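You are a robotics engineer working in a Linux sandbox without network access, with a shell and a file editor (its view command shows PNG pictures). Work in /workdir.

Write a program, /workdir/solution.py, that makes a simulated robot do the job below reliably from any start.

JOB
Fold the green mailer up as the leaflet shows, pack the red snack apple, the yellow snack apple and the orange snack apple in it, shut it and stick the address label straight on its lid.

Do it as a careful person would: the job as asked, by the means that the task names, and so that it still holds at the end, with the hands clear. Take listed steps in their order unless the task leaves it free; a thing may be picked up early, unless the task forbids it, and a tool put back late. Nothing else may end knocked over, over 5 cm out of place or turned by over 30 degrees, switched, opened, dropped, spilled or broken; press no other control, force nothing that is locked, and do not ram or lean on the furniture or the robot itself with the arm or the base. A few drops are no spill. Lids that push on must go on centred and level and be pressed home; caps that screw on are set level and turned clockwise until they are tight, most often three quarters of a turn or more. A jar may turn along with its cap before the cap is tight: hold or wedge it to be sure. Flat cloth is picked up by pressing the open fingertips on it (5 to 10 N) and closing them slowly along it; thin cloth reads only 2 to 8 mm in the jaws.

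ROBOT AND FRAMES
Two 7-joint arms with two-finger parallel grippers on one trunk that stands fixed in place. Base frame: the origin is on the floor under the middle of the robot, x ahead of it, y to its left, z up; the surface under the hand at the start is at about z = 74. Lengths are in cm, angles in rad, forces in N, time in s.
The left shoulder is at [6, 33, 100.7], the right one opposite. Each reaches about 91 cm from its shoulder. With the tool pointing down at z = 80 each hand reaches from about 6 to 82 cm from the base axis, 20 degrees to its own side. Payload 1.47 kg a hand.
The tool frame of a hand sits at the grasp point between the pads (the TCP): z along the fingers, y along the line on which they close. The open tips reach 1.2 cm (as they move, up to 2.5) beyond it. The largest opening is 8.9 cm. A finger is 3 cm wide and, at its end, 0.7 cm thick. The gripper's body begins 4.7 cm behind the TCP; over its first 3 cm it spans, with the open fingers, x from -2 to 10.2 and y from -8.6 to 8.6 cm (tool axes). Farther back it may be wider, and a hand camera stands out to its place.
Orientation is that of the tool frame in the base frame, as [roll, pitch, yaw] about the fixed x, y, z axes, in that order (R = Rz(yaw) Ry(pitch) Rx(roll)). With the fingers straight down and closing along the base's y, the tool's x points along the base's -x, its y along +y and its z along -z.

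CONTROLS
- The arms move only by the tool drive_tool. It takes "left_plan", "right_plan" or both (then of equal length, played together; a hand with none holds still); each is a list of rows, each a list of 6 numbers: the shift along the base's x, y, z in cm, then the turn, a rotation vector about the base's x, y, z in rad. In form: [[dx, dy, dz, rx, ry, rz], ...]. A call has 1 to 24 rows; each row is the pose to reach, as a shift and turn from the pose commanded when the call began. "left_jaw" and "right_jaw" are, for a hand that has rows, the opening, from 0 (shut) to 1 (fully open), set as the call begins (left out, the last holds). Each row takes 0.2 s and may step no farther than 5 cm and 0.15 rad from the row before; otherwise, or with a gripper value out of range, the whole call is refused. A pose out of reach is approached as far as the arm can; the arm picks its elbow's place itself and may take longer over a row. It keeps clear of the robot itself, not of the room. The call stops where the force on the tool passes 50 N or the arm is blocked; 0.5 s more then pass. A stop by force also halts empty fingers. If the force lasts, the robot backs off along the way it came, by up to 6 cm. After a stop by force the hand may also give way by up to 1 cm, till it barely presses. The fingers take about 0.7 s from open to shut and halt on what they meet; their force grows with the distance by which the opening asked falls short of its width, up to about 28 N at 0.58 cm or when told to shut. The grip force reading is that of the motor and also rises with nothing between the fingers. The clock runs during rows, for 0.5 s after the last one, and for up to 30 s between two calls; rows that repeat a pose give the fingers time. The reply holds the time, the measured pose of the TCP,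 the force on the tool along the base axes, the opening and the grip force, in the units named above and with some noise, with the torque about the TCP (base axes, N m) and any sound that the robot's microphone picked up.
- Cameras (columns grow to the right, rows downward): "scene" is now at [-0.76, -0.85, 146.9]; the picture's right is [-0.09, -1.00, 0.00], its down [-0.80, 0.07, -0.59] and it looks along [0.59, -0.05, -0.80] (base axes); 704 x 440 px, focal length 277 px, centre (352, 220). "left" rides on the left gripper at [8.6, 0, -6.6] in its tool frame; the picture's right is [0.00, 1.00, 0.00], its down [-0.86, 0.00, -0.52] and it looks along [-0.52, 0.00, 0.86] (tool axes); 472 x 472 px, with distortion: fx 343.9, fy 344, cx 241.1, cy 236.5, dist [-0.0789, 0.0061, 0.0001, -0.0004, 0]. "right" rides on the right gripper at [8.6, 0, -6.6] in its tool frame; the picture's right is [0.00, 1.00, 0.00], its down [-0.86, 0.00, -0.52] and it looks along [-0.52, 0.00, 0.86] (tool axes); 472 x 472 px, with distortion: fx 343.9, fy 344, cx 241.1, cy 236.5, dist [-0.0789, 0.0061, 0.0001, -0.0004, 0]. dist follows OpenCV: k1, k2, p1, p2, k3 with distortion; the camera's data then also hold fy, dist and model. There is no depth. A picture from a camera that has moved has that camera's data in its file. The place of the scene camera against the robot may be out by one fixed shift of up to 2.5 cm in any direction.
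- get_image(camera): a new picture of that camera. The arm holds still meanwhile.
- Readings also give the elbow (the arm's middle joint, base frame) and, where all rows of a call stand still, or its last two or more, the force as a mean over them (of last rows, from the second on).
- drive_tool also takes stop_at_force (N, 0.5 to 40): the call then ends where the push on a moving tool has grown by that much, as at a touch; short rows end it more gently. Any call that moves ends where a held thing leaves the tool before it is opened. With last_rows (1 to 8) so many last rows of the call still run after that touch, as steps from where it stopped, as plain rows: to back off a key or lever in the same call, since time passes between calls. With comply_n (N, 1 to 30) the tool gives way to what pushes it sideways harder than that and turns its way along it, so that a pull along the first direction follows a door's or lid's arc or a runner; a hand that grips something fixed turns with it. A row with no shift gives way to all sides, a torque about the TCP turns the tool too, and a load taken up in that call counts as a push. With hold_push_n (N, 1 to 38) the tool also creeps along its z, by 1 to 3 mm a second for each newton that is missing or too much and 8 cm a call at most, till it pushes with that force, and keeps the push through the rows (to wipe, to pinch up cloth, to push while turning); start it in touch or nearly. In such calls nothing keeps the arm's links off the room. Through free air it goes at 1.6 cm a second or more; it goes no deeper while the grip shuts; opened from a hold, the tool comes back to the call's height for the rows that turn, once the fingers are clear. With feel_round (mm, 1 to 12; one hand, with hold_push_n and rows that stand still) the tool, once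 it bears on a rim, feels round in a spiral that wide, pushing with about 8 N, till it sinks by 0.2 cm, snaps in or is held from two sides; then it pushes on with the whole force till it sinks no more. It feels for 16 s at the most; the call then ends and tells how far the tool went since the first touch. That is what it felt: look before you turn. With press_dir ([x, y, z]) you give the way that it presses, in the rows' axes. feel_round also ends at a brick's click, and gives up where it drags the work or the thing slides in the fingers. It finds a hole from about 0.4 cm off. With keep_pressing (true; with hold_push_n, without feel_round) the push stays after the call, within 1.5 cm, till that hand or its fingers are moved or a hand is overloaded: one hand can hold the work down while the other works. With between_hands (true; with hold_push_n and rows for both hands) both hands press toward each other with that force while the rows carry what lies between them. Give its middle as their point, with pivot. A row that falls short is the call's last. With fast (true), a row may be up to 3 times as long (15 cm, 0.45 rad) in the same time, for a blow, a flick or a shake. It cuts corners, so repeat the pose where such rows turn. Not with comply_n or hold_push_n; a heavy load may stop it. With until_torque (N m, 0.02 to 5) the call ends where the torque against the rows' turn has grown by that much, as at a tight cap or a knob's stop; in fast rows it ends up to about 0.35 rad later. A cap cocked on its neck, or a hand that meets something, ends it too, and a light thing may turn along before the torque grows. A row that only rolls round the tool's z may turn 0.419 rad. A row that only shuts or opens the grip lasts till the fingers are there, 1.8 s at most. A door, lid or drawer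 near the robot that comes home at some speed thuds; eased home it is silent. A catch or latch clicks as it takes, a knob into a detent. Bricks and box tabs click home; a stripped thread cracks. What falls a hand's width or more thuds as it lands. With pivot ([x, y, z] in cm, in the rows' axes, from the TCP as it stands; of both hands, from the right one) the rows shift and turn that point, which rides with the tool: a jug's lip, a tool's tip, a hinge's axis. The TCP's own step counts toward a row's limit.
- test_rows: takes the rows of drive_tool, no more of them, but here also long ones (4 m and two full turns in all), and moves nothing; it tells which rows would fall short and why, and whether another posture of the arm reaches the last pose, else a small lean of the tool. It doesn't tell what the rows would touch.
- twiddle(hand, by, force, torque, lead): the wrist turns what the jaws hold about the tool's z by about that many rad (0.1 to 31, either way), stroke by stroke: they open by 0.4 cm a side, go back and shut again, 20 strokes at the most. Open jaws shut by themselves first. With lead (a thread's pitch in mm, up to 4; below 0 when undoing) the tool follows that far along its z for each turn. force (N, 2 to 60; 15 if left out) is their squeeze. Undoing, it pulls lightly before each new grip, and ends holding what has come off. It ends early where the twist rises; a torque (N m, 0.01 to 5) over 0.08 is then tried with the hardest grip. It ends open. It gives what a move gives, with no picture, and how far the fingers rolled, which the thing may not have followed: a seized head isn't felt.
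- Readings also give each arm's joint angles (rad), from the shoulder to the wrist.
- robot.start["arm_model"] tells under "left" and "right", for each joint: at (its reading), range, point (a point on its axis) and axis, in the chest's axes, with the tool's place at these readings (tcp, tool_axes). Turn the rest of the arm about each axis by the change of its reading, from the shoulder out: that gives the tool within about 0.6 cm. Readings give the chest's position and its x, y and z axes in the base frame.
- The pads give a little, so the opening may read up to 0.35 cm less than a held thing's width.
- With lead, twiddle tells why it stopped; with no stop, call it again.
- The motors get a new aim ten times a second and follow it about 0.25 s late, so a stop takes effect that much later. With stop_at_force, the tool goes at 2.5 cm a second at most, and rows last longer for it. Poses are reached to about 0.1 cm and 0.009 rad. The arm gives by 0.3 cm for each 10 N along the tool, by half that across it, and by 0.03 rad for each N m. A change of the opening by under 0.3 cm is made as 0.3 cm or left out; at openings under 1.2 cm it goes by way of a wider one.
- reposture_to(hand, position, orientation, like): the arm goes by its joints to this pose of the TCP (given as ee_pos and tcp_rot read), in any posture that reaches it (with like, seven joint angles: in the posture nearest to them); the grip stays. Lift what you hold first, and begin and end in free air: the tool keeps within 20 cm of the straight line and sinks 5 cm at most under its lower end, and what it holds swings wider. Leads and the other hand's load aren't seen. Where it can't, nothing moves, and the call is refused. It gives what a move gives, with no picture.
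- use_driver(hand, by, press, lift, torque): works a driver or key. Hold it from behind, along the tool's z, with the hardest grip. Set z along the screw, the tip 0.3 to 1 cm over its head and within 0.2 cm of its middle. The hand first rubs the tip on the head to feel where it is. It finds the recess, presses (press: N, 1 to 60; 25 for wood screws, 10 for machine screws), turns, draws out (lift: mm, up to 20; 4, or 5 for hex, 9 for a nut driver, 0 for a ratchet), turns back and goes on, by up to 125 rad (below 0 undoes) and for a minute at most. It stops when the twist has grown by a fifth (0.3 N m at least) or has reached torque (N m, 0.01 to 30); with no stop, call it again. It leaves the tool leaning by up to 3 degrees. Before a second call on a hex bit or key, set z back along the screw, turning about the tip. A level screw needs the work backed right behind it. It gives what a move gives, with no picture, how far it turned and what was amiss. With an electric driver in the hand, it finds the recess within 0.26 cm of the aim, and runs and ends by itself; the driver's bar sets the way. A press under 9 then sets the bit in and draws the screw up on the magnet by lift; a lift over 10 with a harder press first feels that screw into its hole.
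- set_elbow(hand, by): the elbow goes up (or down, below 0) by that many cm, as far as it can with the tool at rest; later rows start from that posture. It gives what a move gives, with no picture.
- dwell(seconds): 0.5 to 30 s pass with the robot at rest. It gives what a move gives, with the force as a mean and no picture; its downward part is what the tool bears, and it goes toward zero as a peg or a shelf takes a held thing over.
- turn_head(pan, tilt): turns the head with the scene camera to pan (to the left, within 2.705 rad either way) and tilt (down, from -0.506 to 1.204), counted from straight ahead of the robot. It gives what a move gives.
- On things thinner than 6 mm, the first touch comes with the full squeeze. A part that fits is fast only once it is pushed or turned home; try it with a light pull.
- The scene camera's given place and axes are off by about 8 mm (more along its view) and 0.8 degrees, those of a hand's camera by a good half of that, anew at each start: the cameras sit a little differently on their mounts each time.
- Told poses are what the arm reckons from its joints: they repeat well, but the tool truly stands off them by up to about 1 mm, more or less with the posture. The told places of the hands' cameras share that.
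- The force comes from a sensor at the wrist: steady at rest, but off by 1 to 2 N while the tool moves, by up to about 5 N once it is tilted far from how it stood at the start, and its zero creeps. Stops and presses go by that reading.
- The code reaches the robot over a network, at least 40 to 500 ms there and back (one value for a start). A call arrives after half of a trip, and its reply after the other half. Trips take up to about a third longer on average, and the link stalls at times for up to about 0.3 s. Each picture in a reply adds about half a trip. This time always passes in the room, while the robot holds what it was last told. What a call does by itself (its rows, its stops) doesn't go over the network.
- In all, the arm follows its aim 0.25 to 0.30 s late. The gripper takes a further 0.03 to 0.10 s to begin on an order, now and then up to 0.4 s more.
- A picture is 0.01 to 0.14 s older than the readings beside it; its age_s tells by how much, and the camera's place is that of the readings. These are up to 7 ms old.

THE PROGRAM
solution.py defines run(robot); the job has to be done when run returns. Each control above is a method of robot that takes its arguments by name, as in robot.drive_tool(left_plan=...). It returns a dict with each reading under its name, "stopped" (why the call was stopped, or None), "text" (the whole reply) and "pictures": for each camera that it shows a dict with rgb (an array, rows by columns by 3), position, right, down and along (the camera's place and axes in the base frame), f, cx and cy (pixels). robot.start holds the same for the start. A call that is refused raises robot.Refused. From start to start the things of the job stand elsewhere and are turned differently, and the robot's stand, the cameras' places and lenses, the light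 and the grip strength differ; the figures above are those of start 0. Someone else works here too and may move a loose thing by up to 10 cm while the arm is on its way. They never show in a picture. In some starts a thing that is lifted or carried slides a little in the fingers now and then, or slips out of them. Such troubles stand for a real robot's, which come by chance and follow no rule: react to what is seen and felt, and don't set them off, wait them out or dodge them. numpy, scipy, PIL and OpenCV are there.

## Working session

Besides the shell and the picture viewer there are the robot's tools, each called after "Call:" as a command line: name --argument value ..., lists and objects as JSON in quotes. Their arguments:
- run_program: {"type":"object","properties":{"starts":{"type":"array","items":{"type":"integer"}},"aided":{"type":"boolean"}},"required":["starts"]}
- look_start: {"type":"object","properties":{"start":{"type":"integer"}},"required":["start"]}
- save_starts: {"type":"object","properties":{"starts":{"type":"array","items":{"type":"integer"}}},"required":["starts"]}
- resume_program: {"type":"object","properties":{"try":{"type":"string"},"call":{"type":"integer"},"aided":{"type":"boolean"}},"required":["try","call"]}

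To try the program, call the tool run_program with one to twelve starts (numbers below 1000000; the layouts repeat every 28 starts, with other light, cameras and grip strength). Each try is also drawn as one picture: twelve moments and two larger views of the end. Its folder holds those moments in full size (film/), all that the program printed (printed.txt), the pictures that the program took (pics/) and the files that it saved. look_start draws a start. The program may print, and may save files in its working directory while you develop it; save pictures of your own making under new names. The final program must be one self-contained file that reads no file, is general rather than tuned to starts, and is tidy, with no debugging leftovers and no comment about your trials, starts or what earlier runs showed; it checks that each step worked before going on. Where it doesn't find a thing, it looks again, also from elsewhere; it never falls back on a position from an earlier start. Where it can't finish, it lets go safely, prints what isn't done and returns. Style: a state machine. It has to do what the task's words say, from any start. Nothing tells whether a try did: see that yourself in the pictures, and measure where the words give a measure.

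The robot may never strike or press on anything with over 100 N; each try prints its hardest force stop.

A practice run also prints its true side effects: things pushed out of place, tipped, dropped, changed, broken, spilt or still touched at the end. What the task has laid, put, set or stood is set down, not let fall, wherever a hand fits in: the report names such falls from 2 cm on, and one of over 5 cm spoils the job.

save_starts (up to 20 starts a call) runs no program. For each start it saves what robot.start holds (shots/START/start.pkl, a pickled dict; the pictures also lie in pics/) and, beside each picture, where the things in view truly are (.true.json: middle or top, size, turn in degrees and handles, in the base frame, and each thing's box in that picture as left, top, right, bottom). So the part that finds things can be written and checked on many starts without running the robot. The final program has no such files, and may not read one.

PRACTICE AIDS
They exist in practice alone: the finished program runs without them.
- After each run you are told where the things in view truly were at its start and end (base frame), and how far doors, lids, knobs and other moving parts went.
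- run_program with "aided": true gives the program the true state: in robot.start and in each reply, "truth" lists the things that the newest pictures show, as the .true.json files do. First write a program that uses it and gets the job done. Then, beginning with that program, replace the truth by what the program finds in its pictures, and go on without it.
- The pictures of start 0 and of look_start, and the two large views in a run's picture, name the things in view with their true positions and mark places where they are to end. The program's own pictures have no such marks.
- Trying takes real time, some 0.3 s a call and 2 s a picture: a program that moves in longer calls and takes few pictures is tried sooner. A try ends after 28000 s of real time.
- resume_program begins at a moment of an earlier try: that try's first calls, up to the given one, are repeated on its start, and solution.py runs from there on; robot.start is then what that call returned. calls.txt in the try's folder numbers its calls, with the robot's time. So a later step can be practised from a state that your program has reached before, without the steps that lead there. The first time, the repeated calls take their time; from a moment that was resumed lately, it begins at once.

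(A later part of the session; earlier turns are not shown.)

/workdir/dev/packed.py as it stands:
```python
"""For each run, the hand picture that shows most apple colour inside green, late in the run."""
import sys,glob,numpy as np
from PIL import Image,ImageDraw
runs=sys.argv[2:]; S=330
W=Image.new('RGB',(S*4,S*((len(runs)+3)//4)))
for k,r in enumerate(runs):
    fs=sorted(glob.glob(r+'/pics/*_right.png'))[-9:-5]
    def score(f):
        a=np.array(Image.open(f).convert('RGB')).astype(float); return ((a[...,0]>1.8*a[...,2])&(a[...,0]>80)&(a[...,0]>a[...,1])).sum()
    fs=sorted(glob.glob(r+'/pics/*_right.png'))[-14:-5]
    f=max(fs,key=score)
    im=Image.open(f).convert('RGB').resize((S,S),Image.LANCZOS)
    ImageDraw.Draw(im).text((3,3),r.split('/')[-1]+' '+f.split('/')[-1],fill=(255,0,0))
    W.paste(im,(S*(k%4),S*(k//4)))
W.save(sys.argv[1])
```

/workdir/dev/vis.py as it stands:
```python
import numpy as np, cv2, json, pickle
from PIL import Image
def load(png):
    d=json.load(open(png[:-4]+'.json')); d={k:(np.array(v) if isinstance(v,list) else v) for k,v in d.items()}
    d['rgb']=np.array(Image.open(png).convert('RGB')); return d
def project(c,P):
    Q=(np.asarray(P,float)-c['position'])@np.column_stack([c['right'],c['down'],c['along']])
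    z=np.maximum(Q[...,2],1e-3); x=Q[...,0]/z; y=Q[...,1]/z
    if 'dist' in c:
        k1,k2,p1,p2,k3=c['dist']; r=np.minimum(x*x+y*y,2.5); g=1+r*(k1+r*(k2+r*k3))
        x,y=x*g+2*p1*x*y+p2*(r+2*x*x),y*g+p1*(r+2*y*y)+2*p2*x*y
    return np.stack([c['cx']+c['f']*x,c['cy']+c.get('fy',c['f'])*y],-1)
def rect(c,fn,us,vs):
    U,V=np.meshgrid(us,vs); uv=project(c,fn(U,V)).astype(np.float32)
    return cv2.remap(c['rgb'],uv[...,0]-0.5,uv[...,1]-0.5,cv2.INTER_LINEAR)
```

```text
truly, at the start (base frame, cm): green mailer middle [56.6, -8.4, 74.1], turned -105.0 degrees; snack apple middle [46.3, -42.3, 76.5], turned 24.0 degrees; green mailer inside top [57.0, -8.5, 74.3], turned -105.0 degrees; snack apple middle [63.0, -45.3, 76.6], turned 156.0 degrees; snack apple middle [37.6, -35.2, 76.6], turned -30.0 degrees; address label middle [65.0, 24.4, 81.5], turned -65.0 degrees; green mailer left front ear middle [50.9, 6.2, 74.1], turned to -0.0 degrees (shut 90.0, open 0.0); green mailer right inner wall middle [51.1, -29.0, 74.1], turned to 0.0 degrees (shut 90.0, open 0.0); green mailer front wall middle [47.6, -6.0, 74.1], turned to 0.0 degrees (shut 90.0, open 0.0); green mailer right wall top middle [52.1, -25.4, 74.1], turned to 0.0 degrees (shut 90.0, open 0.0); green mailer left outer wall middle [60.1, 5.0, 74.1], turned to -0.0 degrees (shut 90.0, open 0.0); green mailer right outer wall middle [53.1, -21.7, 74.1], turned to -0.0 degrees (shut 90.0, open 0.0); green mailer left wall top middle [61.1, 8.7, 74.1], turned to 0.0 degrees (shut 90.0, open 0.0); green mailer right front ear middle [44.4, -18.2, 74.1], turned to -0.0 degrees (shut 90.0, open 0.0); green mailer left inner wall middle [62.0, 12.3, 74.1], turned to 0.0 degrees (shut 90.0, open 0.0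); green mailer right back ear middle [62.3, -22.9, 74.1], turned to 0.0 degrees (shut 90.0, open 0.0)
truly, at the end (base frame, cm): address label middle [48.1, -9.6, 81.0], turned -102.0 degrees; green mailer right wall top middle [46.2, -17.8, 81.1], turned to 87.1 degrees (shut 90.0, open 0.0); green mailer right outer wall middle [46.2, -18.1, 77.6], turned to 89.6 degrees (shut 90.0, open 0.0); green mailer right lid wing middle [46.6, -16.8, 78.3], turned to 94.6 degrees (shut 90.0, open 0.0); green mailer right inner wall middle [46.3, -17.4, 77.7], turned to 92.3 degrees (shut 90.0, open 0.0)
truly, parts that move: green mailer left front ear turns from 90 (shut) to 0 (open) degrees: -0 at the start, -78.5 to 172 on the way, 89.5 at the end; green mailer right inner wall turns from 90 (shut) to 0 (open) degrees: 0 at the start, 0 to 108.9 on the way, 92.3 at the end; green mailer front wall turns from 90 (shut) to 0 (open) degrees: 0 at the start, -3.9 to 161.6 on the way, 89.4 at the end; green mailer right wall top turns from 90 (shut) to 0 (open) degrees: 0 at the start, 0 to 99.6 on the way, 87.1 at the end; green mailer left outer wall turns from 90 (shut) to 0 (open) degrees: -0 at the start, -0 to 90.4 on the way, 89.6 at the end; green mailer right outer wall turns from 90 (shut) to 0 (open) degrees: -0 at the start, -0 to 90.4 on the way, 89.6 at the end; green mailer left wall top turns from 90 (shut) to 0 (open) degrees: 0 at the start, 0 to 98.9 on the way, 87.5 at the end; green mailer right front ear turns from 90 (shut) to 0 (open) degrees: -0 at the start, -78.5 to 172 on the way, 89.5 at the end
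slide: the blank did not follow the fingers
The mailer is folded, packed, shut and labelled.

start 244: the program ran to its end; ended at 1044 s after 593 calls; force stops 0; side effects: none; picture: runs/069_start244/film.png
truly, at the start (base frame, cm): green mailer middle [46.2, 8.8, 74.1], turned -101.0 degrees; snack apple middle [36.9, -24.1, 76.5], turned -61.0 degrees; green mailer inside top [46.6, 8.7, 74.3], turned -101.0 degrees; snack apple middle [50.2, -34.6, 76.6], turned 168.0 degrees; snack apple middle [60.2, -22.2, 76.6], turned -29.0 degrees; address label middle [37.2, 41.2, 81.5], turned -70.0 degrees; green mailer front wall middle [37.0, 10.5, 74.1], turned to 0.0 degrees (shut 90.0, open 0.0); green mailer left outer wall middle [48.8, 22.3, 74.1], turned to -0.0 degrees (shut 90.0, open 0.0); green mailer left front ear middle [39.6, 22.9, 74.1], turned to -0.0 degrees (shut 90.0, open 0.0); green mailer left wall top middle [49.5, 26.0, 74.1], turned to 0.0 degrees (shut 90.0, open 0.0); green mailer back wall middle [55.4, 7.0, 74.1], turned to -0.0 degrees (shut 90.0, open 0.0); green mailer left back ear middle [57.6, 19.4, 74.1], turned to 0.0 degrees (shut 90.0, open 0.0); green mailer left inner wall middle [50.2, 29.7, 74.1], turned to 0.0 degrees (shut 90.0, open 0.0); green mailer right inner wall middle [42.2, -12.1, 74.1], turned to 0.0 degrees (shut 90.0, open 0.0); green mailer right front ear middle [34.8, -1.9, 74.1], turned to -0.0 degrees (shut 90.0, open 0.0); green mailer right outer wall middle [43.6, -4.8, 74.1], turned to -0.0 degrees (shut 90.0, open 0.0)
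truly, at the end (base frame, cm): address label middle [47.8, -9.5, 81.0], turned -101.0 degrees; label feeder middle [40.4, 42.2, 77.7], turned -70.0 degrees; green mailer right wall top middle [46.2, -17.6, 81.1], turned to 82.8 degrees (shut 90.0, open 0.0); green mailer right outer wall middle [46.1, -17.9, 77.6], turned to 89.6 degrees (shut 90.0, open 0.0); green mailer right lid wing middle [46.5, -16.7, 78.2], turned to 93.6 degrees (shut 90.0, open 0.0); green mailer right inner wall middle [46.2, -17.2, 77.7], turned to 96.6 degrees (shut 90.0, open 0.0)
truly, parts that move: green mailer front wall turns from 90 (shut) to 0 (open) degrees: 0 at the start, -4 to 162.1 on the way, 89.4 at the end; green mailer left outer wall turns from 90 (shut) to 0 (open) degrees: -0 at the start, -0 to 90.4 on the way, 89.6 at the end; green mailer left front ear turns from 90 (shut) to 0 (open) degrees: -0 at the start, -78.9 to 172 on the way, 89.5 at the end; green mailer left wall top turns from 90 (shut) to 0 (open) degrees: 0 at the start, 0 to 99.3 on the way, 88.9 at the end; green mailer back wall turns from 90 (shut) to 0 (open) degrees: -0 at the start, -0.7 to 121.3 on the way, 90.8 at the end; green mailer left back ear turns from 90 (shut) to 0 (open) degrees: 0 at the start, 0 to 172 on the way, 89.5 at the end; green mailer left inner wall turns from 90 (shut) to 0 (open) degrees: 0 at the start, 0 to 109.5 on the way, 90.5 at the end; green mailer right inner wall turns from 90 (shut) to 0 (open) degrees: 0 at the start, 0 to 108.7 on the way, 96.6 at the end
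The mailer is folded, packed, shut and labelled.
```

```bash
cd /workdir; python3 dev/skew.py dev/m.png runs/069_start*; python3 dev/packed.py dev/m2.png runs/069_start*; OMP_NUM_THREADS=1 python3 dev/hang3.py $(cd runs; ls -d 069_start*)
```

```text
069_start224 skew 0.4 deg size 9.9x9.8 back margin 0.74 to right end 3.9
069_start226 skew -0.2 deg size 10.7x10.7 back margin 0.68 to right end 3.9
069_start227 skew -0.2 deg size 10.2x10.1 back margin 0.76 to right end 4.0
069_start229 skew 0.4 deg size 10.8x10.7 back margin 0.79 to right end 3.9
069_start234 skew 0.5 deg size 10.2x10.4 back margin 0.91 to right end 3.8
069_start236 skew 0.3 deg size 10.0x10.2 back margin 0.67 to right end 4.0
069_start238 skew -0.2 deg size 10.2x9.9 back margin 0.73 to right end 4.2
069_start240 skew -0.9 deg size 10.1x10.3 back margin 0.67 to right end 4.0
069_start244 skew -0.1 deg size 10.4x10.6 back margin 0.74 to right end 4.0
069_start245 skew 0.0 deg size 10.1x9.9 back margin 0.65 to right end 3.9
069_start248 skew 0.3 deg size 10.2x10.4 back margin 0.79 to right end 4.0
069_start250 skew -0.3 deg size 10.4x10.3 back margin 0.89 to right end 3.9
069_start224  (55, -1)   0.15   0.47   0.24 -23.26 -10.75  -2.94 (-0.00  0.00  -0.3) ( 0.00  0.00  -0.2)
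069_start226  (55, -1)   0.05   0.31   0.40 -22.61 -10.33  -2.92 ( 0.08  0.10   0.7) ( 0.09  0.09   0.7)
069_start227  (55, -1)   0.15   0.11   0.45 -23.67 -12.35  -3.10 (-0.05  0.02   0.4) (-0.05  0.01   0.4)
069_start229  (55, -1)   0.13   0.08   0.35 -22.08 -11.45  -3.13 (-0.00  0.01  -0.1) ( 0.01  0.02   0.0)
069_start234  (55, -1)   0.09   0.09   1.27 -24.64 -11.54  -2.98 ( 0.13 -0.12  -0.5) ( 0.09 -0.11  -0.3)
069_start236  (55, -1)  -0.01  -0.26   0.74 -23.80 -10.19  -2.89 ( 0.02  0.10   0.2) ( 0.02  0.09   0.2)
069_start238  (65, 1)    0.07   0.21  -0.05 -22.27 -10.64  -3.00 (-0.18  0.01   0.5) (-0.18  0.01   0.4)
069_start240  (65, 1)   -0.06  -0.11   0.38 -23.21 -10.61  -2.85 (-0.03  0.04   1.1) (-0.01  0.04   1.2)
069_start244  (55, -1)   0.04   0.06  -0.21 -23.46 -11.03  -2.94 ( 0.00  0.03   0.5) (-0.00  0.02   0.5)
069_start245  (55, -1)   0.01   0.09  -0.01 -22.40 -10.80  -2.99 (-0.03  0.17   0.5) (-0.01  0.17   0.6)
069_start248  (55, 1)   -0.08   0.20   1.52 -24.26 -11.59  -2.89 ( 0.07 -0.03   0.1) ( 0.07 -0.04   0.1)
069_start250  (55, -1)   0.28   0.06   1.05 -24.04 -11.91  -2.95 (-0.09 -0.11   0.7) (-0.03 -0.11   0.7)
```

View /workdir/dev/m.png

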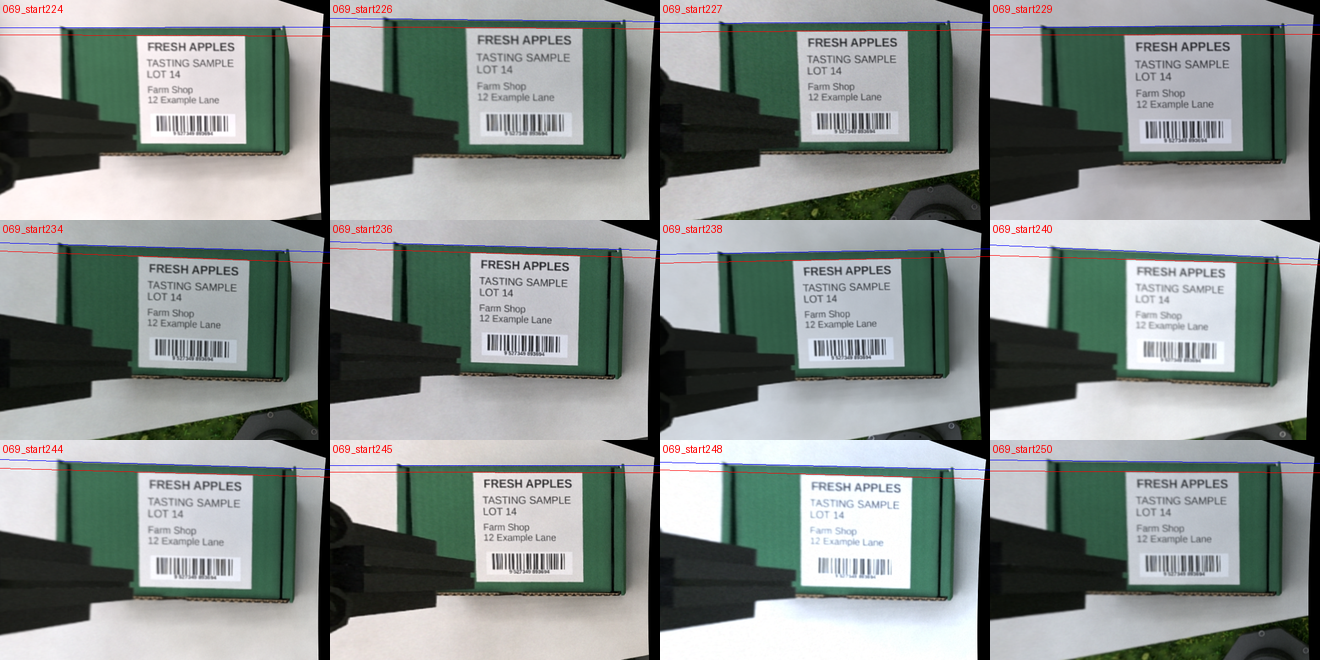

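View /workdir/dev/m2.png

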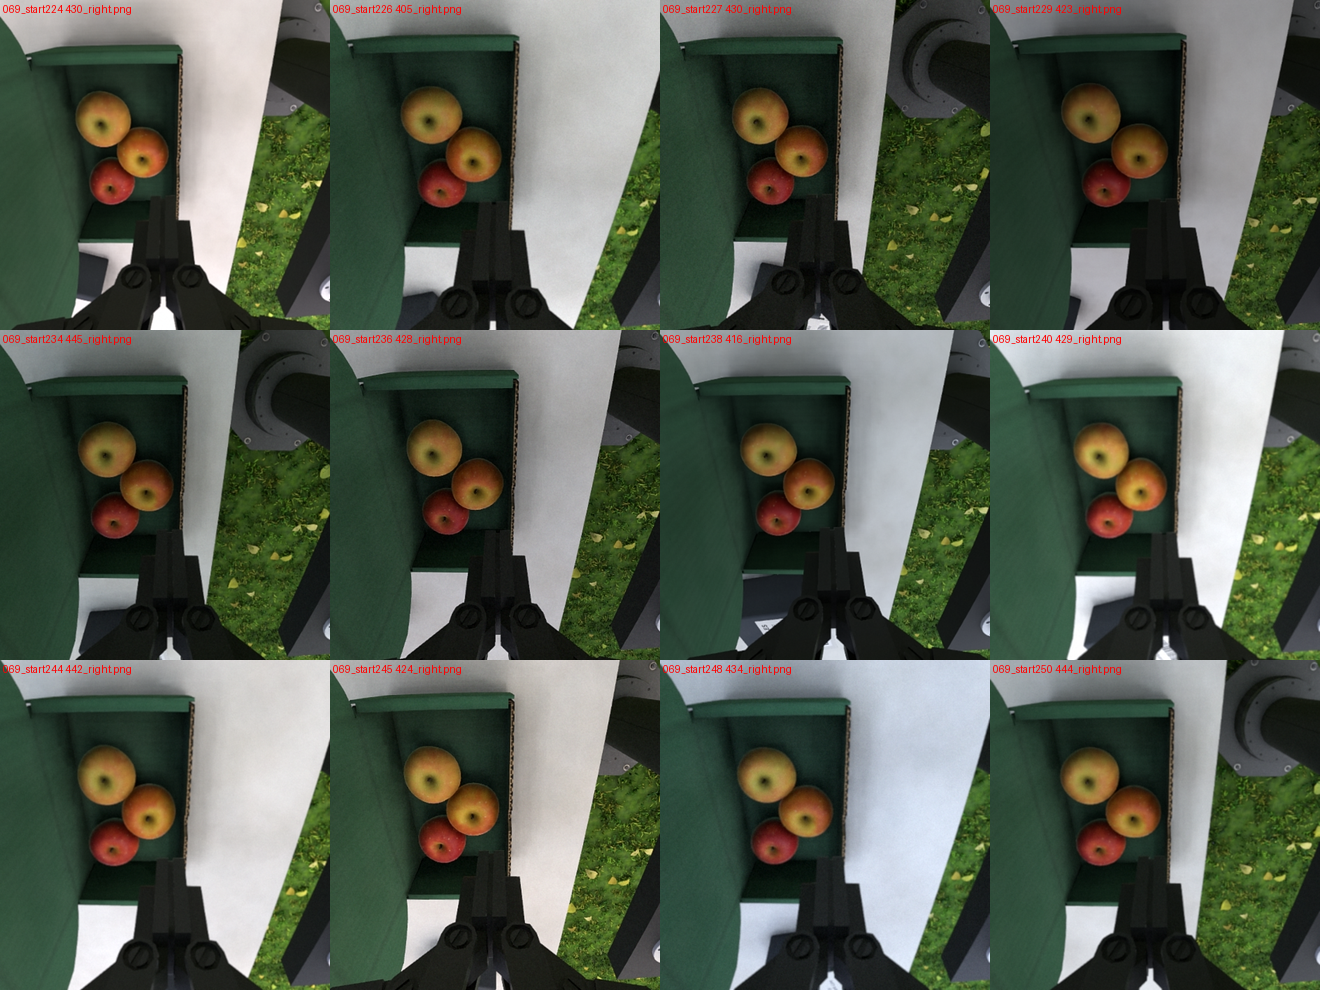

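```bash
cd /workdir && sed -n 215,345p src/c_moves.py
```

```text
                   X * sin(ear) - normal * cos(ear), vec(-sin(53), skew, -cos(53)), off)


def flatten(hand, pose_at, squeeze):
    """Folds an ear or a wing flat against its panel, so that it springs back to a right angle."""
    hand.move(*[pose_at(angle) for angle in (*range(0, 166, 15), 177)], step=1.4)
    hand.move(pose_at(180, -squeeze), step=0.4, stop_at_force=5)
    hand.move(*[pose_at(angle) for angle in (165, 140, 115, 90, 70)])


def fold_ears(hand, box, back):
    F = box.side(hand.side)
    hand.travel(low(F, 17, -13, 12), gap=0)
    hand.move(low(F, 13, -12.8, 2.2), low(F, 13.2, -9, 2.2))
    flatten(hand, functools.partial(on_ear, F, -1, 90), 0.6)
    hand.move(low(F, 18, -1, 6), low(F, 18.5, 11.5, 4.5), low(F, 14.1, 11.2, 1.4))
    flatten(hand, functools.partial(on_ear, F, 1, back), 0.3)
    hand.move(low(F, 19, 2, 8), low(F, 20, -2, 14))


def nudge_front_wall(hand, box, angle):
    F = box.side(hand.side)
    hand.travel(low(F, 14, -11, 12), gap=0)
    hand.move(low(F, 7, -10.5, 5.5))
    hand.move(low(F, 7, -7.55 - 5.35 * sin(90 - angle), 5.5), step=0.6)
    hand.move(low(F, 7, -10.5, 5.5), low(F, 15, -11, 14))


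def raise_side(hand, holder, box, station, back, lid):
    """Gets under the side flap while the holder lifts the box, and curls it over the ears."""
    F, grip = box.side(hand.side), lid_grip(holder, station, back, lid)
    hand.travel(low(F, 26.5, 0, 11), gap=0)
    holder.move(grip + 4.3 * UP, step=1.5)
    hand.move(low(F, 26.5, 0, 1), low(F, 23.6, 0, 1))
    if holder.move(grip, step=0.5, stop_at_force=9):
        holder.grip(1.5)
        holder.move(grip)
        holder.grip(0)
    stand_back_wall(holder, station, back, lid)
    arc = [(10.75 + radius * cos(angle), 0.15 + radius * sin(angle)) for radius, angle in (
        (12.9, 15), (12.8, 27), (12.4, 38), (12, 50), (12, 62), (12, 74), (12, 83), (12, 88.5))]
    hand.move(*[low(F, x, -1, z) for x, z in arc + [(10, 12.2), (8.3, 11.6), (6.5, 9.9), (5.7, 8.3)]], step=1.4)
    hand.move(low(F, 5.7, -1, 6.3), step=1, stop_at_force=15)
    hand.move(low(F, 6.5, -1.5, 11), low(F, 11, -1.5, 15), low(F, 18, -1.5, 17))


def latch_side(hand, box, sprung_back):
    """Rolls the side flap down inside the box with one finger and squeezes the double wall home.
    A flap that has sprung back lies like a roof over the ears; then the outer finger leads and sets it upright."""
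    F = box.side(hand.side)

    def straddle(x, z, gap, tilt=0):
        return F.tip((x, tilt / 12 - 1, z), (-sin(tilt), 0, -cos(tilt)), (-sin(1.6 * tilt), -cos(1.6 * tilt), 0),
                     gap, -X)

    if sprung_back:
        hand.travel(straddle(11, 16, 7.5, 18), gap=7.5)
        hand.move(straddle(10.2, 10.5, 7.5, 18))
        strokes = [(7.5, [straddle(x, z, 7.5, 18) for x, z in ((9.85, 7.4), (8, 7.3), (6, 6.7))]),
                   (5.8, [straddle(5.8, 6.4, 5.8, 9), straddle(5.5, 5.3, 5.8)])]
    else:
        hand.travel(straddle(18, 17, 6.5), gap=6.5)
        hand.move(straddle(16, 10.5, 6.5), straddle(12, 9.8, 6.5))
        strokes = [(6.5, [straddle(x, z, 6.5) for x, z in ((9.2, 9.4), (7.2, 8.2), (6.1, 6.4), (6, 5.3))])]
    strokes += [(gap, [straddle(10.7 - gap, z, gap)]) for gap, z in ((5.5, 4.4), (4.7, 3.4), (4.0, 2.2), (3.8, 0.9))]
    for gap, poses in strokes:
        if hand.move(*poses, gap=gap, step=0.7, stop_at_force=20):
            hand.move(hand.aim + 10 * UP, gap=6.5)
            raise Trouble('the side flap does not roll in')
    for gap in (3.0, 2.3, 1.6):
        hand.move(straddle(10.6 - gap, 0.95, gap), gap=gap)
    hand.move(straddle(10, 1.0, 0), gap=0)
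    hand.move(straddle(10, 0.65, 0), step=0.2)
    hand.grip(4)
    hand.move(hand.aim + 10 * UP, hand.aim + F.along(8, -3, 16))


def seat_side(hand, box):
    """Presses on top of the double wall, so that its tabs go into their slots."""
    F = box.side(hand.side)
    hand.travel(F.tip((9.4, -1, 11), -UP, -Y), gap=0)
    hand.move(F.tip((9.4, -1, 8), -UP, -Y))
    hand.move(F.tip((9.4, -1, 6.4), -UP, -Y), step=0.2, stop_at_force=14)
    hand.move(F.tip((9.4, -1, 10), -UP, -Y), F.tip((16, -2, 16), -UP, -Y))


# The apples.

SLOTS = [(-4.4, 2.0, 0.0), (3.8, 2.0, 0.0), (-0.3, -1.9, 0.6)]


def around_apple(centre, R, off=0.0):
    return Pose(centre + R[:, 2] * (0.9 - tip_reach(2 * APPLE)) + off * R[:, 0], R)


def apple_grips(arm, apple, tool, off=0.0, leans=(0, 10, 20, 30)):
    """Poses round an apple on the table, with the tool's tilt kept as far as may be."""
    centre = vec(*apple, TABLE + APPLE)
    away = centre - arm.shoulder
    twist = math.degrees(math.atan2(-away[1], -away[0]) - math.atan2(tool[1, 0], tool[0, 0]))
    for lean, heading in itertools.product(leans, (*range(60, 301, 30), 30, 330)):
        yield around_apple(centre, rot(np.cross(away, UP), lean) @ rot(UP, twist - arm.side * heading) @ tool, off)


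def take_apple(hand, grip):
    hand.move(grip.back(6))
    if hand.move(grip, step=0.5, stop_at_force=7):
        raise Trouble('a finger came down on the apple')
    hand.grip(0)
    hand.move(grip + 1.5 * UP, grip + 11 * UP)


def set_apple_down(hand, put, start, play):
    """Lowers the apple till it stands, and opens the jaws by that much play."""
    hand.move(put.back(start))
    hand.move(put.back(1), put + -0.3 * UP, step=0.4, stop_at_force=4)
    if hand.pose.p[2] > put.p[2] + 2:
        hand.move(put.back(9))
        raise Trouble('something is under the apple')
    hand.grip(min(OPEN, hand.gap + play))
    hand.move(put.back(7.5))


def slot_pose(box, slot):
    x, y, off = slot
    R = axes(box.along(0.05 * x, 0.17 if y > 0 else 0.06, -1), box.along(0, -1, 0))
    return around_apple(box.point(x, y, APPLE + 0.3), R, off)


def over_slot(box, slot):
    return Pose(box.point(slot[0], -5, 14), slot_pose(box, slot).R)
```

```bash
cd /workdir && for r in runs/051_start3[239] runs/051_start4[1456] runs/053_start2[89]; do echo "== $r"; grep -E -B1 -A7 "seat_side" $r/log.txt | grep -vE " pic |dwell" | sed -E 's/ J\[[^]]*\] E\[[^]]*\]//g; s/  +/ /g; s/the force on the tool changed.*//' | grep -E "seat_side|TRU|truth|heard|click" | cut -c1-190 | head -14; done; cat dev/log.py | head -70
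```

```text
== runs/051_start32
 227 433s seat_side/travel/travel L [-11.31 -4.53 12.52] F[0 0 0] g0.0
 228 436s seat_side/travel/travel L [-9.36 -1. 10.95] F[0 0 0] g0.0
 229 437s latch/seat_side L [-9.33 -1.04 7.99] F[0 0 0] g0.0
 230 439s latch/seat_side L [-9.14 -0.95 7.03] F[-1 -1 10] g0.0 HEARD click, click
 231 441s latch/seat_side L [-16.01 -2.01 15.98] F[0 0 0] g0.0
 311 572s seat_side/travel/travel l [-6.85 5.79 16.91] F[2 0 8] g0.28 R [10.64 -1.15 14.75] F[0 0 0] g0.0
 312 574s seat_side/travel/travel l [-6.85 5.78 16.91] F[1 1 7] g0.28 R [ 9.44 -0.95 11.01] F[0 0 0] g0.0
 313 575s latch/seat_side l [-6.85 5.77 16.91] F[1 0 7] g0.28 R [ 9.4 -0.98 7.97] F[0 1 0] g0.0
 314 577s latch/seat_side R [ 9.26 -0.95 7.21] F[0 0 0] g0.0 STOP stopped in row 8 (right hand): 
 315 579s latch/seat_side R [16.1 -2.03 15.9 ] F[0 0 0] g0.0
== runs/051_start33
 256 493s seat_side/travel/travel L [-11.43 -4.57 12.5 ] F[0 0 0] g0.0 r [ 7.05 5.86 16.96] F[-2 3 8] g0.31
 257 496s seat_side/travel/travel L [-9.41 -1.06 10.99] F[0 0 0] g0.0 r [ 7.05 5.86 16.96] F[-2 3 8] g0.31
 258 497s latch/seat_side L [-9.41 -1.13 7.99] F[0 0 0] g0.0 r [ 7.05 5.87 16.96] F[-1 2 8] g0.31
 259 500s latch/seat_side L [-9.32 -1.04 7.2 ] F[-1 0 1] g0.0 STOP stopped in row 8 (left hand): 
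 260 501s latch/seat_side L [-16.08 -1.98 15.96] F[-1 0 0] g0.0
 326 622s seat_side/travel/travel R [10.67 -1.24 14.73] F[0 1 1] g0.0
 327 625s seat_side/travel/travel R [ 9.46 -0.95 11.03] F[0 0 1] g0.0
 328 626s latch/seat_side R [ 9.5 -0.92 8.02] F[0 1 0] g0.0
 329 628s latch/seat_side R [ 9.42 -0.94 7.2 ] F[1 0 2] g0.0 STOP stopped in row 8 (right hand): 
 330 630s latch/seat_side R [16.02 -1.98 15.92] F[0 0 0] g0.0
== runs/051_start39
 218 437s seat_side/travel/travel L [-11.4 -4.55 12.52] F[-1 0 0] g0.0
 219 440s seat_side/travel/travel L [-9.31 -0.98 11.03] F[0 0 0] g0.0
 220 441s latch/seat_side L [-9.3 -1.02 7.95] F[0 0 1] g0.0
 221 443s latch/seat_side L [-9.19 -0.91 7.05] F[-3 -1 12] g0.0
 222 445s latch/seat_side L [-15.92 -2.03 16. ] F[0 0 0] g0.0
 287 570s seat_side/travel/travel R [11.38 -4.48 12.46] F[ 0 0 -1] g0.0
 288 573s seat_side/travel/travel R [ 9.34 -0.93 10.95] F[0 0 0] g0.0
 289 574s latch/seat_side R [ 9.37 -1.01 8.03] F[0 1 0] g0.0
 290 576s latch/seat_side R [ 9.36 -0.93 7.17] F[1 0 2] g0.0 STOP stopped in row 8 (right hand): 
 291 579s latch/seat_side R [15.97 -2.11 15.93] F[0 1 0] g0.0
== runs/051_start41
 228 432s seat_side/travel/travel L [-11.49 -4.49 12.52] F[0 0 0] g0.0 r [ 7.14 5.89 16.94] F[ 1 -2 8] g0.32
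 229 435s seat_side/travel/travel L [-9.32 -0.98 10.94] F[0 0 0] g0.0 r [ 7.15 5.89 16.94] F[ 0 -2 8] g0.32
 230 436s latch/seat_side L [-9.38 -1.03 7.93] F[0 0 0] g0.0 r [ 7.15 5.89 16.94] F[ 0 -2 7] g0.32
 231 438s latch/seat_side L [-9.31 -0.92 7.18] F[0 0 2] g0.0 STOP stopped in row 8 (left hand): 
 232 440s latch/seat_side L [-16.08 -2.16 15.91] F[0 0 0] g0.0
 298 557s seat_side/travel/travel R [10.54 -1.17 14.76] F[ 0 -1 0] g0.0 HEARD click, click
 299 560s seat_side/travel/travel R [ 9.38 -0.87 11.07] F[ 0 -1 0] g0.0
 300 561s latch/seat_side R [ 9.45 -0.89 8.06] F[ 0 -1 0] g0.0
 301 563s latch/seat_side R [ 9.17 -0.82 7.01] F[ 0 -2 10] g0.0
 302 565s latch/seat_side R [15.98 -1.89 16.05] F[ 1 -1 0] g0.0
== runs/051_start44
 223 455s seat_side/travel/travel L [-11.37 -4.41 12.54] F[ 0 -1 0] g0.0 r [ 6.96 5.92 16.84] F[-2 0 10] g0.32 HEARD click, click
 224 458s seat_side/travel/travel L [-9.34 -0.85 11.12] F[0 0 0] g0.0 r [ 6.96 5.92 16.84] F[-3 0 10] g0.32
 226 461s latch/seat_side L [-9.38 -1.08 7.97] F[0 0 0] g0.0 r [ 6.96 5.92 16.84] F[-3 0 10] g0.32
 227 463s latch/seat_side L [-9.21 -1.09 7.07] F[-1 -3 12] g0.0 r [ 6.96 5.91 16.84] F[-3 0 10] g0.32
 228 465s latch/seat_side L [-16.01 -2.02 15.97] F[0 0 0] g0.0 r [ 6.96 5.92 16.84] F[-2 0 10] g0.32
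 294 588s seat_side/travel/travel R [15.19 -0.96 11.1 ] F[0 0 0] g0.0
 295 591s seat_side/travel/travel R [ 9.34 -1.03 11.03] F[0 0 0] g0.0
 296 592s latch/seat_side R [ 9.27 -1.07 7.96] F[-1 0 0] g0.0
 297 594s latch/seat_side R [ 9.27 -0.97 7.23] F[ 0 -1 3] g0.0 STOP stopped in row 8 (right hand): 
 298 597s latch/seat_side R [15.95 -1.97 15.83] F[0 0 0] g0.0
== runs/051_start45
 215 420s seat_side/travel/travel L [-11.45 -4.47 12.5 ] F[0 0 0] g0.0 r [ 6.92 5.94 16.85] F[-1 0 8] g0.32 HEARD click, click
 216 423s seat_side/travel/travel L [-9.42 -1.06 10.99] F[0 0 0] g0.0 r [ 6.92 5.93 16.85] F[-1 0 8] g0.32
 217 424s latch/seat_side L [-9.42 -1.03 7.98] F[0 0 0] g0.0 r [ 6.91 5.93 16.85] F[-1 0 7] g0.32
 218 426s latch/seat_side L [-9.29 -1.04 7.22] F[0 0 1] g0.0 STOP stopped in row 8 (left hand): 
 219 428s latch/seat_side L [-16.11 -1.94 15.96] F[0 0 0] g0.0
 285 543s seat_side/travel/travel R [14.91 -0.78 11.09] F[0 0 0] g0.0
 286 546s seat_side/travel/travel R [ 9.41 -0.89 11.03] F[ 0 -1 0] g0.0
 287 547s latch/seat_side R [ 9.4 -1. 7.98] F[ 0 -1 0] g0.0
 288 549s latch/seat_side R [ 9.28 -0.93 7.15] F[ 1 -1 4] g0.0 STOP stopped in row 8 (right hand): 
 289 551s latch/seat_side R [16.09 -2.01 15.88] F[ 0 -1 0] g0.0
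== runs/051_start46
 294 560s seat_side/travel/travel L [-11.38 -4.5 12.53] F[0 0 0] g0.0 r [ 6.85 5.69 16.98] F[-1 -1 9] g0.29
 295 563s seat_side/travel/travel L [-9.27 -0.98 11.04] F[ 1 -1 0] g0.0 r [ 6.85 5.68 16.98] F[-1 -1 9] g0.29
 296 564s latch/seat_side L [-9.3 -1.02 8.03] F[ 0 -1 0] g0.0 r [ 6.85 5.68 16.98] F[-1 -1 8] g0.29
 297 566s latch/seat_side L [-9.08 -0.96 7.05] F[ 1 -1 9] g0.0 r [ 6.85 5.67 16.98] F[-1 -1 9] g0.29
 298 568s latch/seat_side L [-15.9 -2. 16.02] F[0 0 0] g0.0 r [ 6.82 5.66 16.98] F[-1 -1 8] g0.29
 365 681s seat_side/travel/travel R [11.37 -4.04 12.35] F[0 0 0] g0.0 HEARD click, click
 366 684s seat_side/travel/travel R [ 9.4 -0.96 10.97] F[0 0 0] g0.0
 367 685s latch/seat_side R [ 9.38 -1. 7.98] F[1 0 0] g0.0
 368 687s latch/seat_side R [ 9.3 -0.97 7.17] F[ 1 -1 4] g0.0 STOP stopped in row 8 (right hand): 
 369 688s latch/seat_side R [16.07 -2.08 15.98] F[0 0 0] g0.0
== runs/053_start28
 239 422s seat_side/travel/travel L [-11.61 -4.53 12.51] F[1 0 0] g0.0 r [ 6.89 5.99 16.84] F[-1 0 7] g0.33
 240 424s seat_side/travel/travel L [-9.41 -1.02 10.99] F[0 0 0] g0.0 r [ 6.89 5.98 16.84] F[-1 0 7] g0.33
 241 425s latch/seat_side L [-9.47 -1.09 7.99] F[0 0 0] g0.0 r [ 6.89 5.98 16.84] F[-1 0 7] g0.33
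 242 428s latch/seat_side L [-9.37 -1.05 7.22] F[0 0 2] g0.0 STOP stopped in row 8 (left hand): 
 243 429s latch/seat_side L [-16.03 -2.03 15.88] F[1 0 0] g0.0
 307 538s seat_side/travel/travel l [-6.98 5.53 16.77] F[0 0 7] g0.33 R [11.39 -4.38 12.44] F[0 0 0] g0.0
 308 541s seat_side/travel/travel l [-6.98 5.52 16.77] F[-1 -1 8] g0.33 R [ 9.42 -0.97 10.93] F[-1 0 1] g0.0
 309 542s latch/seat_side l [-6.98 5.52 16.77] F[-1 0 7] g0.33 R [ 9.38 -1. 7.93] F[0 1 1] g0.0
 310 544s latch/seat_side l [-6.98 5.52 16.77] F[-1 0 7] g0.33 R [ 9.23 -0.91 7. ] F[-1 -2 11] g0.0
 311 546s latch/seat_side l [-6.92 5.5 16.77] F[0 0 6] g0.33 R [16.02 -2.03 15.99] F[0 0 1] g0.0
== runs/053_start29
 262 493s seat_side/travel/travel L [-11.4 -4.46 12.51] F[ 0 0 -1] g0.0
 263 495s seat_side/travel/travel L [-9.34 -0.93 10.98] F[ 0 0 -1] g0.0
 264 496s latch/seat_side L [-9.37 -0.96 8.03] F[1 0 0] g0.0
 265 499s latch/seat_side L [-9.32 -0.94 7.17] F[-1 0 3] g0.0 STOP stopped in row 8 (left hand): 
 266 500s latch/seat_side L [-16.1 -2.06 15.8 ] F[ 0 0 -1] g0.0
 330 614s seat_side/travel/travel l [-7.06 5.53 16.77] F[0 1 8] g0.33 R [10.64 -1.18 14.71] F[0 1 0] g0.0
 331 617s seat_side/travel/travel l [-7.06 5.53 16.77] F[1 1 7] g0.33 R [ 9.47 -1. 10.98] F[0 0 0] g0.0
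 332 618s latch/seat_side l [-7.06 5.53 16.77] F[1 1 7] g0.33 R [ 9.45 -0.98 7.95] F[0 0 0] g0.0
 333 620s latch/seat_side R [ 9.39 -0.99 7.18] F[0 0 0] g0.0 STOP stopped in row 8 (right hand): 
 334 622s latch/seat_side R [16. -1.95 16. ] F[0 0 0] g0.0


# ---- dev logger (not part of the final program)
import pickle, traceback, time, base64, zlib
np.set_printoptions(precision=2, suppress=True, linewidth=200)
SHORT = lambda n: n[13:].replace('right ', 'R').replace('left ', 'L').replace(' wall', '').replace('wall ', '').replace(' ear', 'E').replace('lid wing', 'wing').replace(' flap', '')
def KEY(k): return k if isinstance(k, str) else ('R' if k[1] > 0 else 'L') + k[0].replace(' ear', 'E')
LOG = open('log.txt', 'w', buffering=1)
def log(*a): print(*a, file=LOG)
SNAP = None
class Dev:
    def __init__(s, robot):
        s.r = robot; s.start = dict(robot.start); s.Refused = robot.Refused; s.n = 0; s.job = None; s.truth = {}; s.t = 0; s.pics = []
        if SNAP: s.start['arm_model'] = SNAP['model']; s.n = SNAP['call']
    def __getattr__(s, name):
        f = getattr(s.r, name)
        def call(**kw):
            names = [x.name for x in traceback.extract_stack() if x.name not in ('<module>', 'run', 'play', 'move', '<lambda>', 'call', 'wrapped', 'together', 'traced', '<listcomp>', '_run_code', '_run_module_as_main', 'run_path', '_run_module_code', 'g', 'ask')]
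            where = '/'.join(names[-3:])
            try: rep = f(**kw)
            except s.Refused as e: log('  REFUSED', where, str(e)[:200]); raise
            s.n += 1; s.t = rep.get('time', s.t)
            for t in rep.get('truth', []) if rep.get('pictures') else []:
                if 'now' in t: s.truth[SHORT(t['name'])] = t['now']
                if t['name'] == 'green mailer': s.truth['M'] = (*t['centre'], t['yaw'], t['tilt'])
                if t['name'] == 'snack apple': s.truth.setdefault('A', set()).add(tuple(t['centre']))
                if t['name'] == 'address label': s.truth['L'] = (*t['centre'], t['yaw'], t['tilt'])
            if name == 'get_image':
                p = rep['pictures'][kw['camera']]; s.pics.append((s.n, kw['camera'], int(np.asarray(p['rgb']).astype(np.int64).sum())))
                heard = rep['text'].partition('heard:')[2].split('\n')[0]
                log(f'  {s.n} {s.t:.0f}s ' + (f'HEARD {heard}' if heard else f'pic {kw["camera"]} {where}')); return rep
            F = s.job.eyes.box if s.job and 'x' in s.job.eyes.state else Frame(0, 0, 0); out = []
            for h in ('left', 'right'):
                if h + '_plan' in kw or kw.get('hand') == h or np.linalg.norm(rep[h + '_wrist_force']) > 4:
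                    P = Pose(rep[h + '_ee_pos'], Rotation.from_euler('xyz', rep[h + '_tcp_rot']).as_matrix()); g = rep[h + '_finger_gap']
                    out.append(f"{h[0].upper() if h + '_plan' in kw else h[0]} {F.local(P.back(-tip_reach(g)).p)} F{np.round(np.array(rep[h + '_wrist_force']) @ F.R).astype(int)} g{g}" + f" J{np.round(rep[h + '_joint angles'], 1)} E{np.round(rep[h + '_elbow']).astype(int)}")
            heard = rep['text'].partition('heard:')[2].split('\n')[0]
            log(f'  {s.n} {s.t:.0f}s {where if name == "drive_tool" else name}', *out, *(['STOP', rep['stopped'][:90]] if rep.get('stopped') else []), *(['HEARD', heard] if heard else []))
            return rep
        return call
def instrument(job, dev):
    tracks = []
    def traced(name):
        f = getattr(job.eyes, name)
        def g(*a, **kw):
            before = dict(job.eyes.state); t0 = time.process_time()
            if name != 'calibrate': dev.truth = {}
            try: return f(*a, **kw)
            finally:
                st, T = job.eyes.state, dev.truth; M = T.get('M')
                hinges = ' '.join(f"{KEY(k)}={st[k]:.0f}" + (f"/{T[KEY(k)]:.0f}" if KEY(k) in T else '') for k in MAILER.panels if abs(st[k]) > 1.5 or abs(T.get(KEY(k), 0)) > 1.5)
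                err = f"err {frame_of(st).local(M[:3]).round(2)} {signed(M[3] - st['yaw']):.1f} tilt {M[4]}" if M else ''
                mm = f'mm {job.eyes.mismatch(st):.3f} stray {job.eyes.stray(st):.3f}' if job.eyes.views else ''
                log(f"SEE {dev.n} ({st['x']:.2f},{st['y']:.2f},{st['yaw']:.1f}) {err} {mm} cpu {time.process_time() - t0:.1f} | {hinges}", *([sorted(T['A'])] if 'A' in T and job.packed else []))
                tracks.append(dict(call=dev.n, before=before, after=dict(st), truth=dict(T), args=list(a[1:]), pics=dev.pics[-len(job.eyes.views):] if name != 'calibrate' else list(dev.pics)))
                pickle.dump(tracks, open('tracks.pkl', 'wb'))
        setattr(job.eyes, name, g)
    traced('track'); traced('calibrate')
    fit0 = LABEL.fit
    def label_fit(state, spreads, views, *a):
        out, n = fit0(state, spreads, views, *a)
        if len(views) > 1:
            log('LABEL', dev.n, n, {k: round(float(out[k]), 2) for k in spreads}, 'truth', dev.truth.get('L'), dev.truth.get('M'))
            labels.append(dict(call=dev.n, before={**state, 'root': vars(state.get('root', ORIGIN))}, after={k: out[k] for k in spreads}, spreads=spreads, args=a, pics=dev.pics[-len(views):])); pickle.dump(labels, open('labels.pkl', 'wb'))
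        return out, n
    labels = []; LABEL.fit = label_fit
    def wrap(name, f):
        def wrapped():
            log(f'== {name} call {dev.n} t={dev.t:.0f} apples {[a.round(1).tolist() for a in job.apples]}')
            if job.plan:
```

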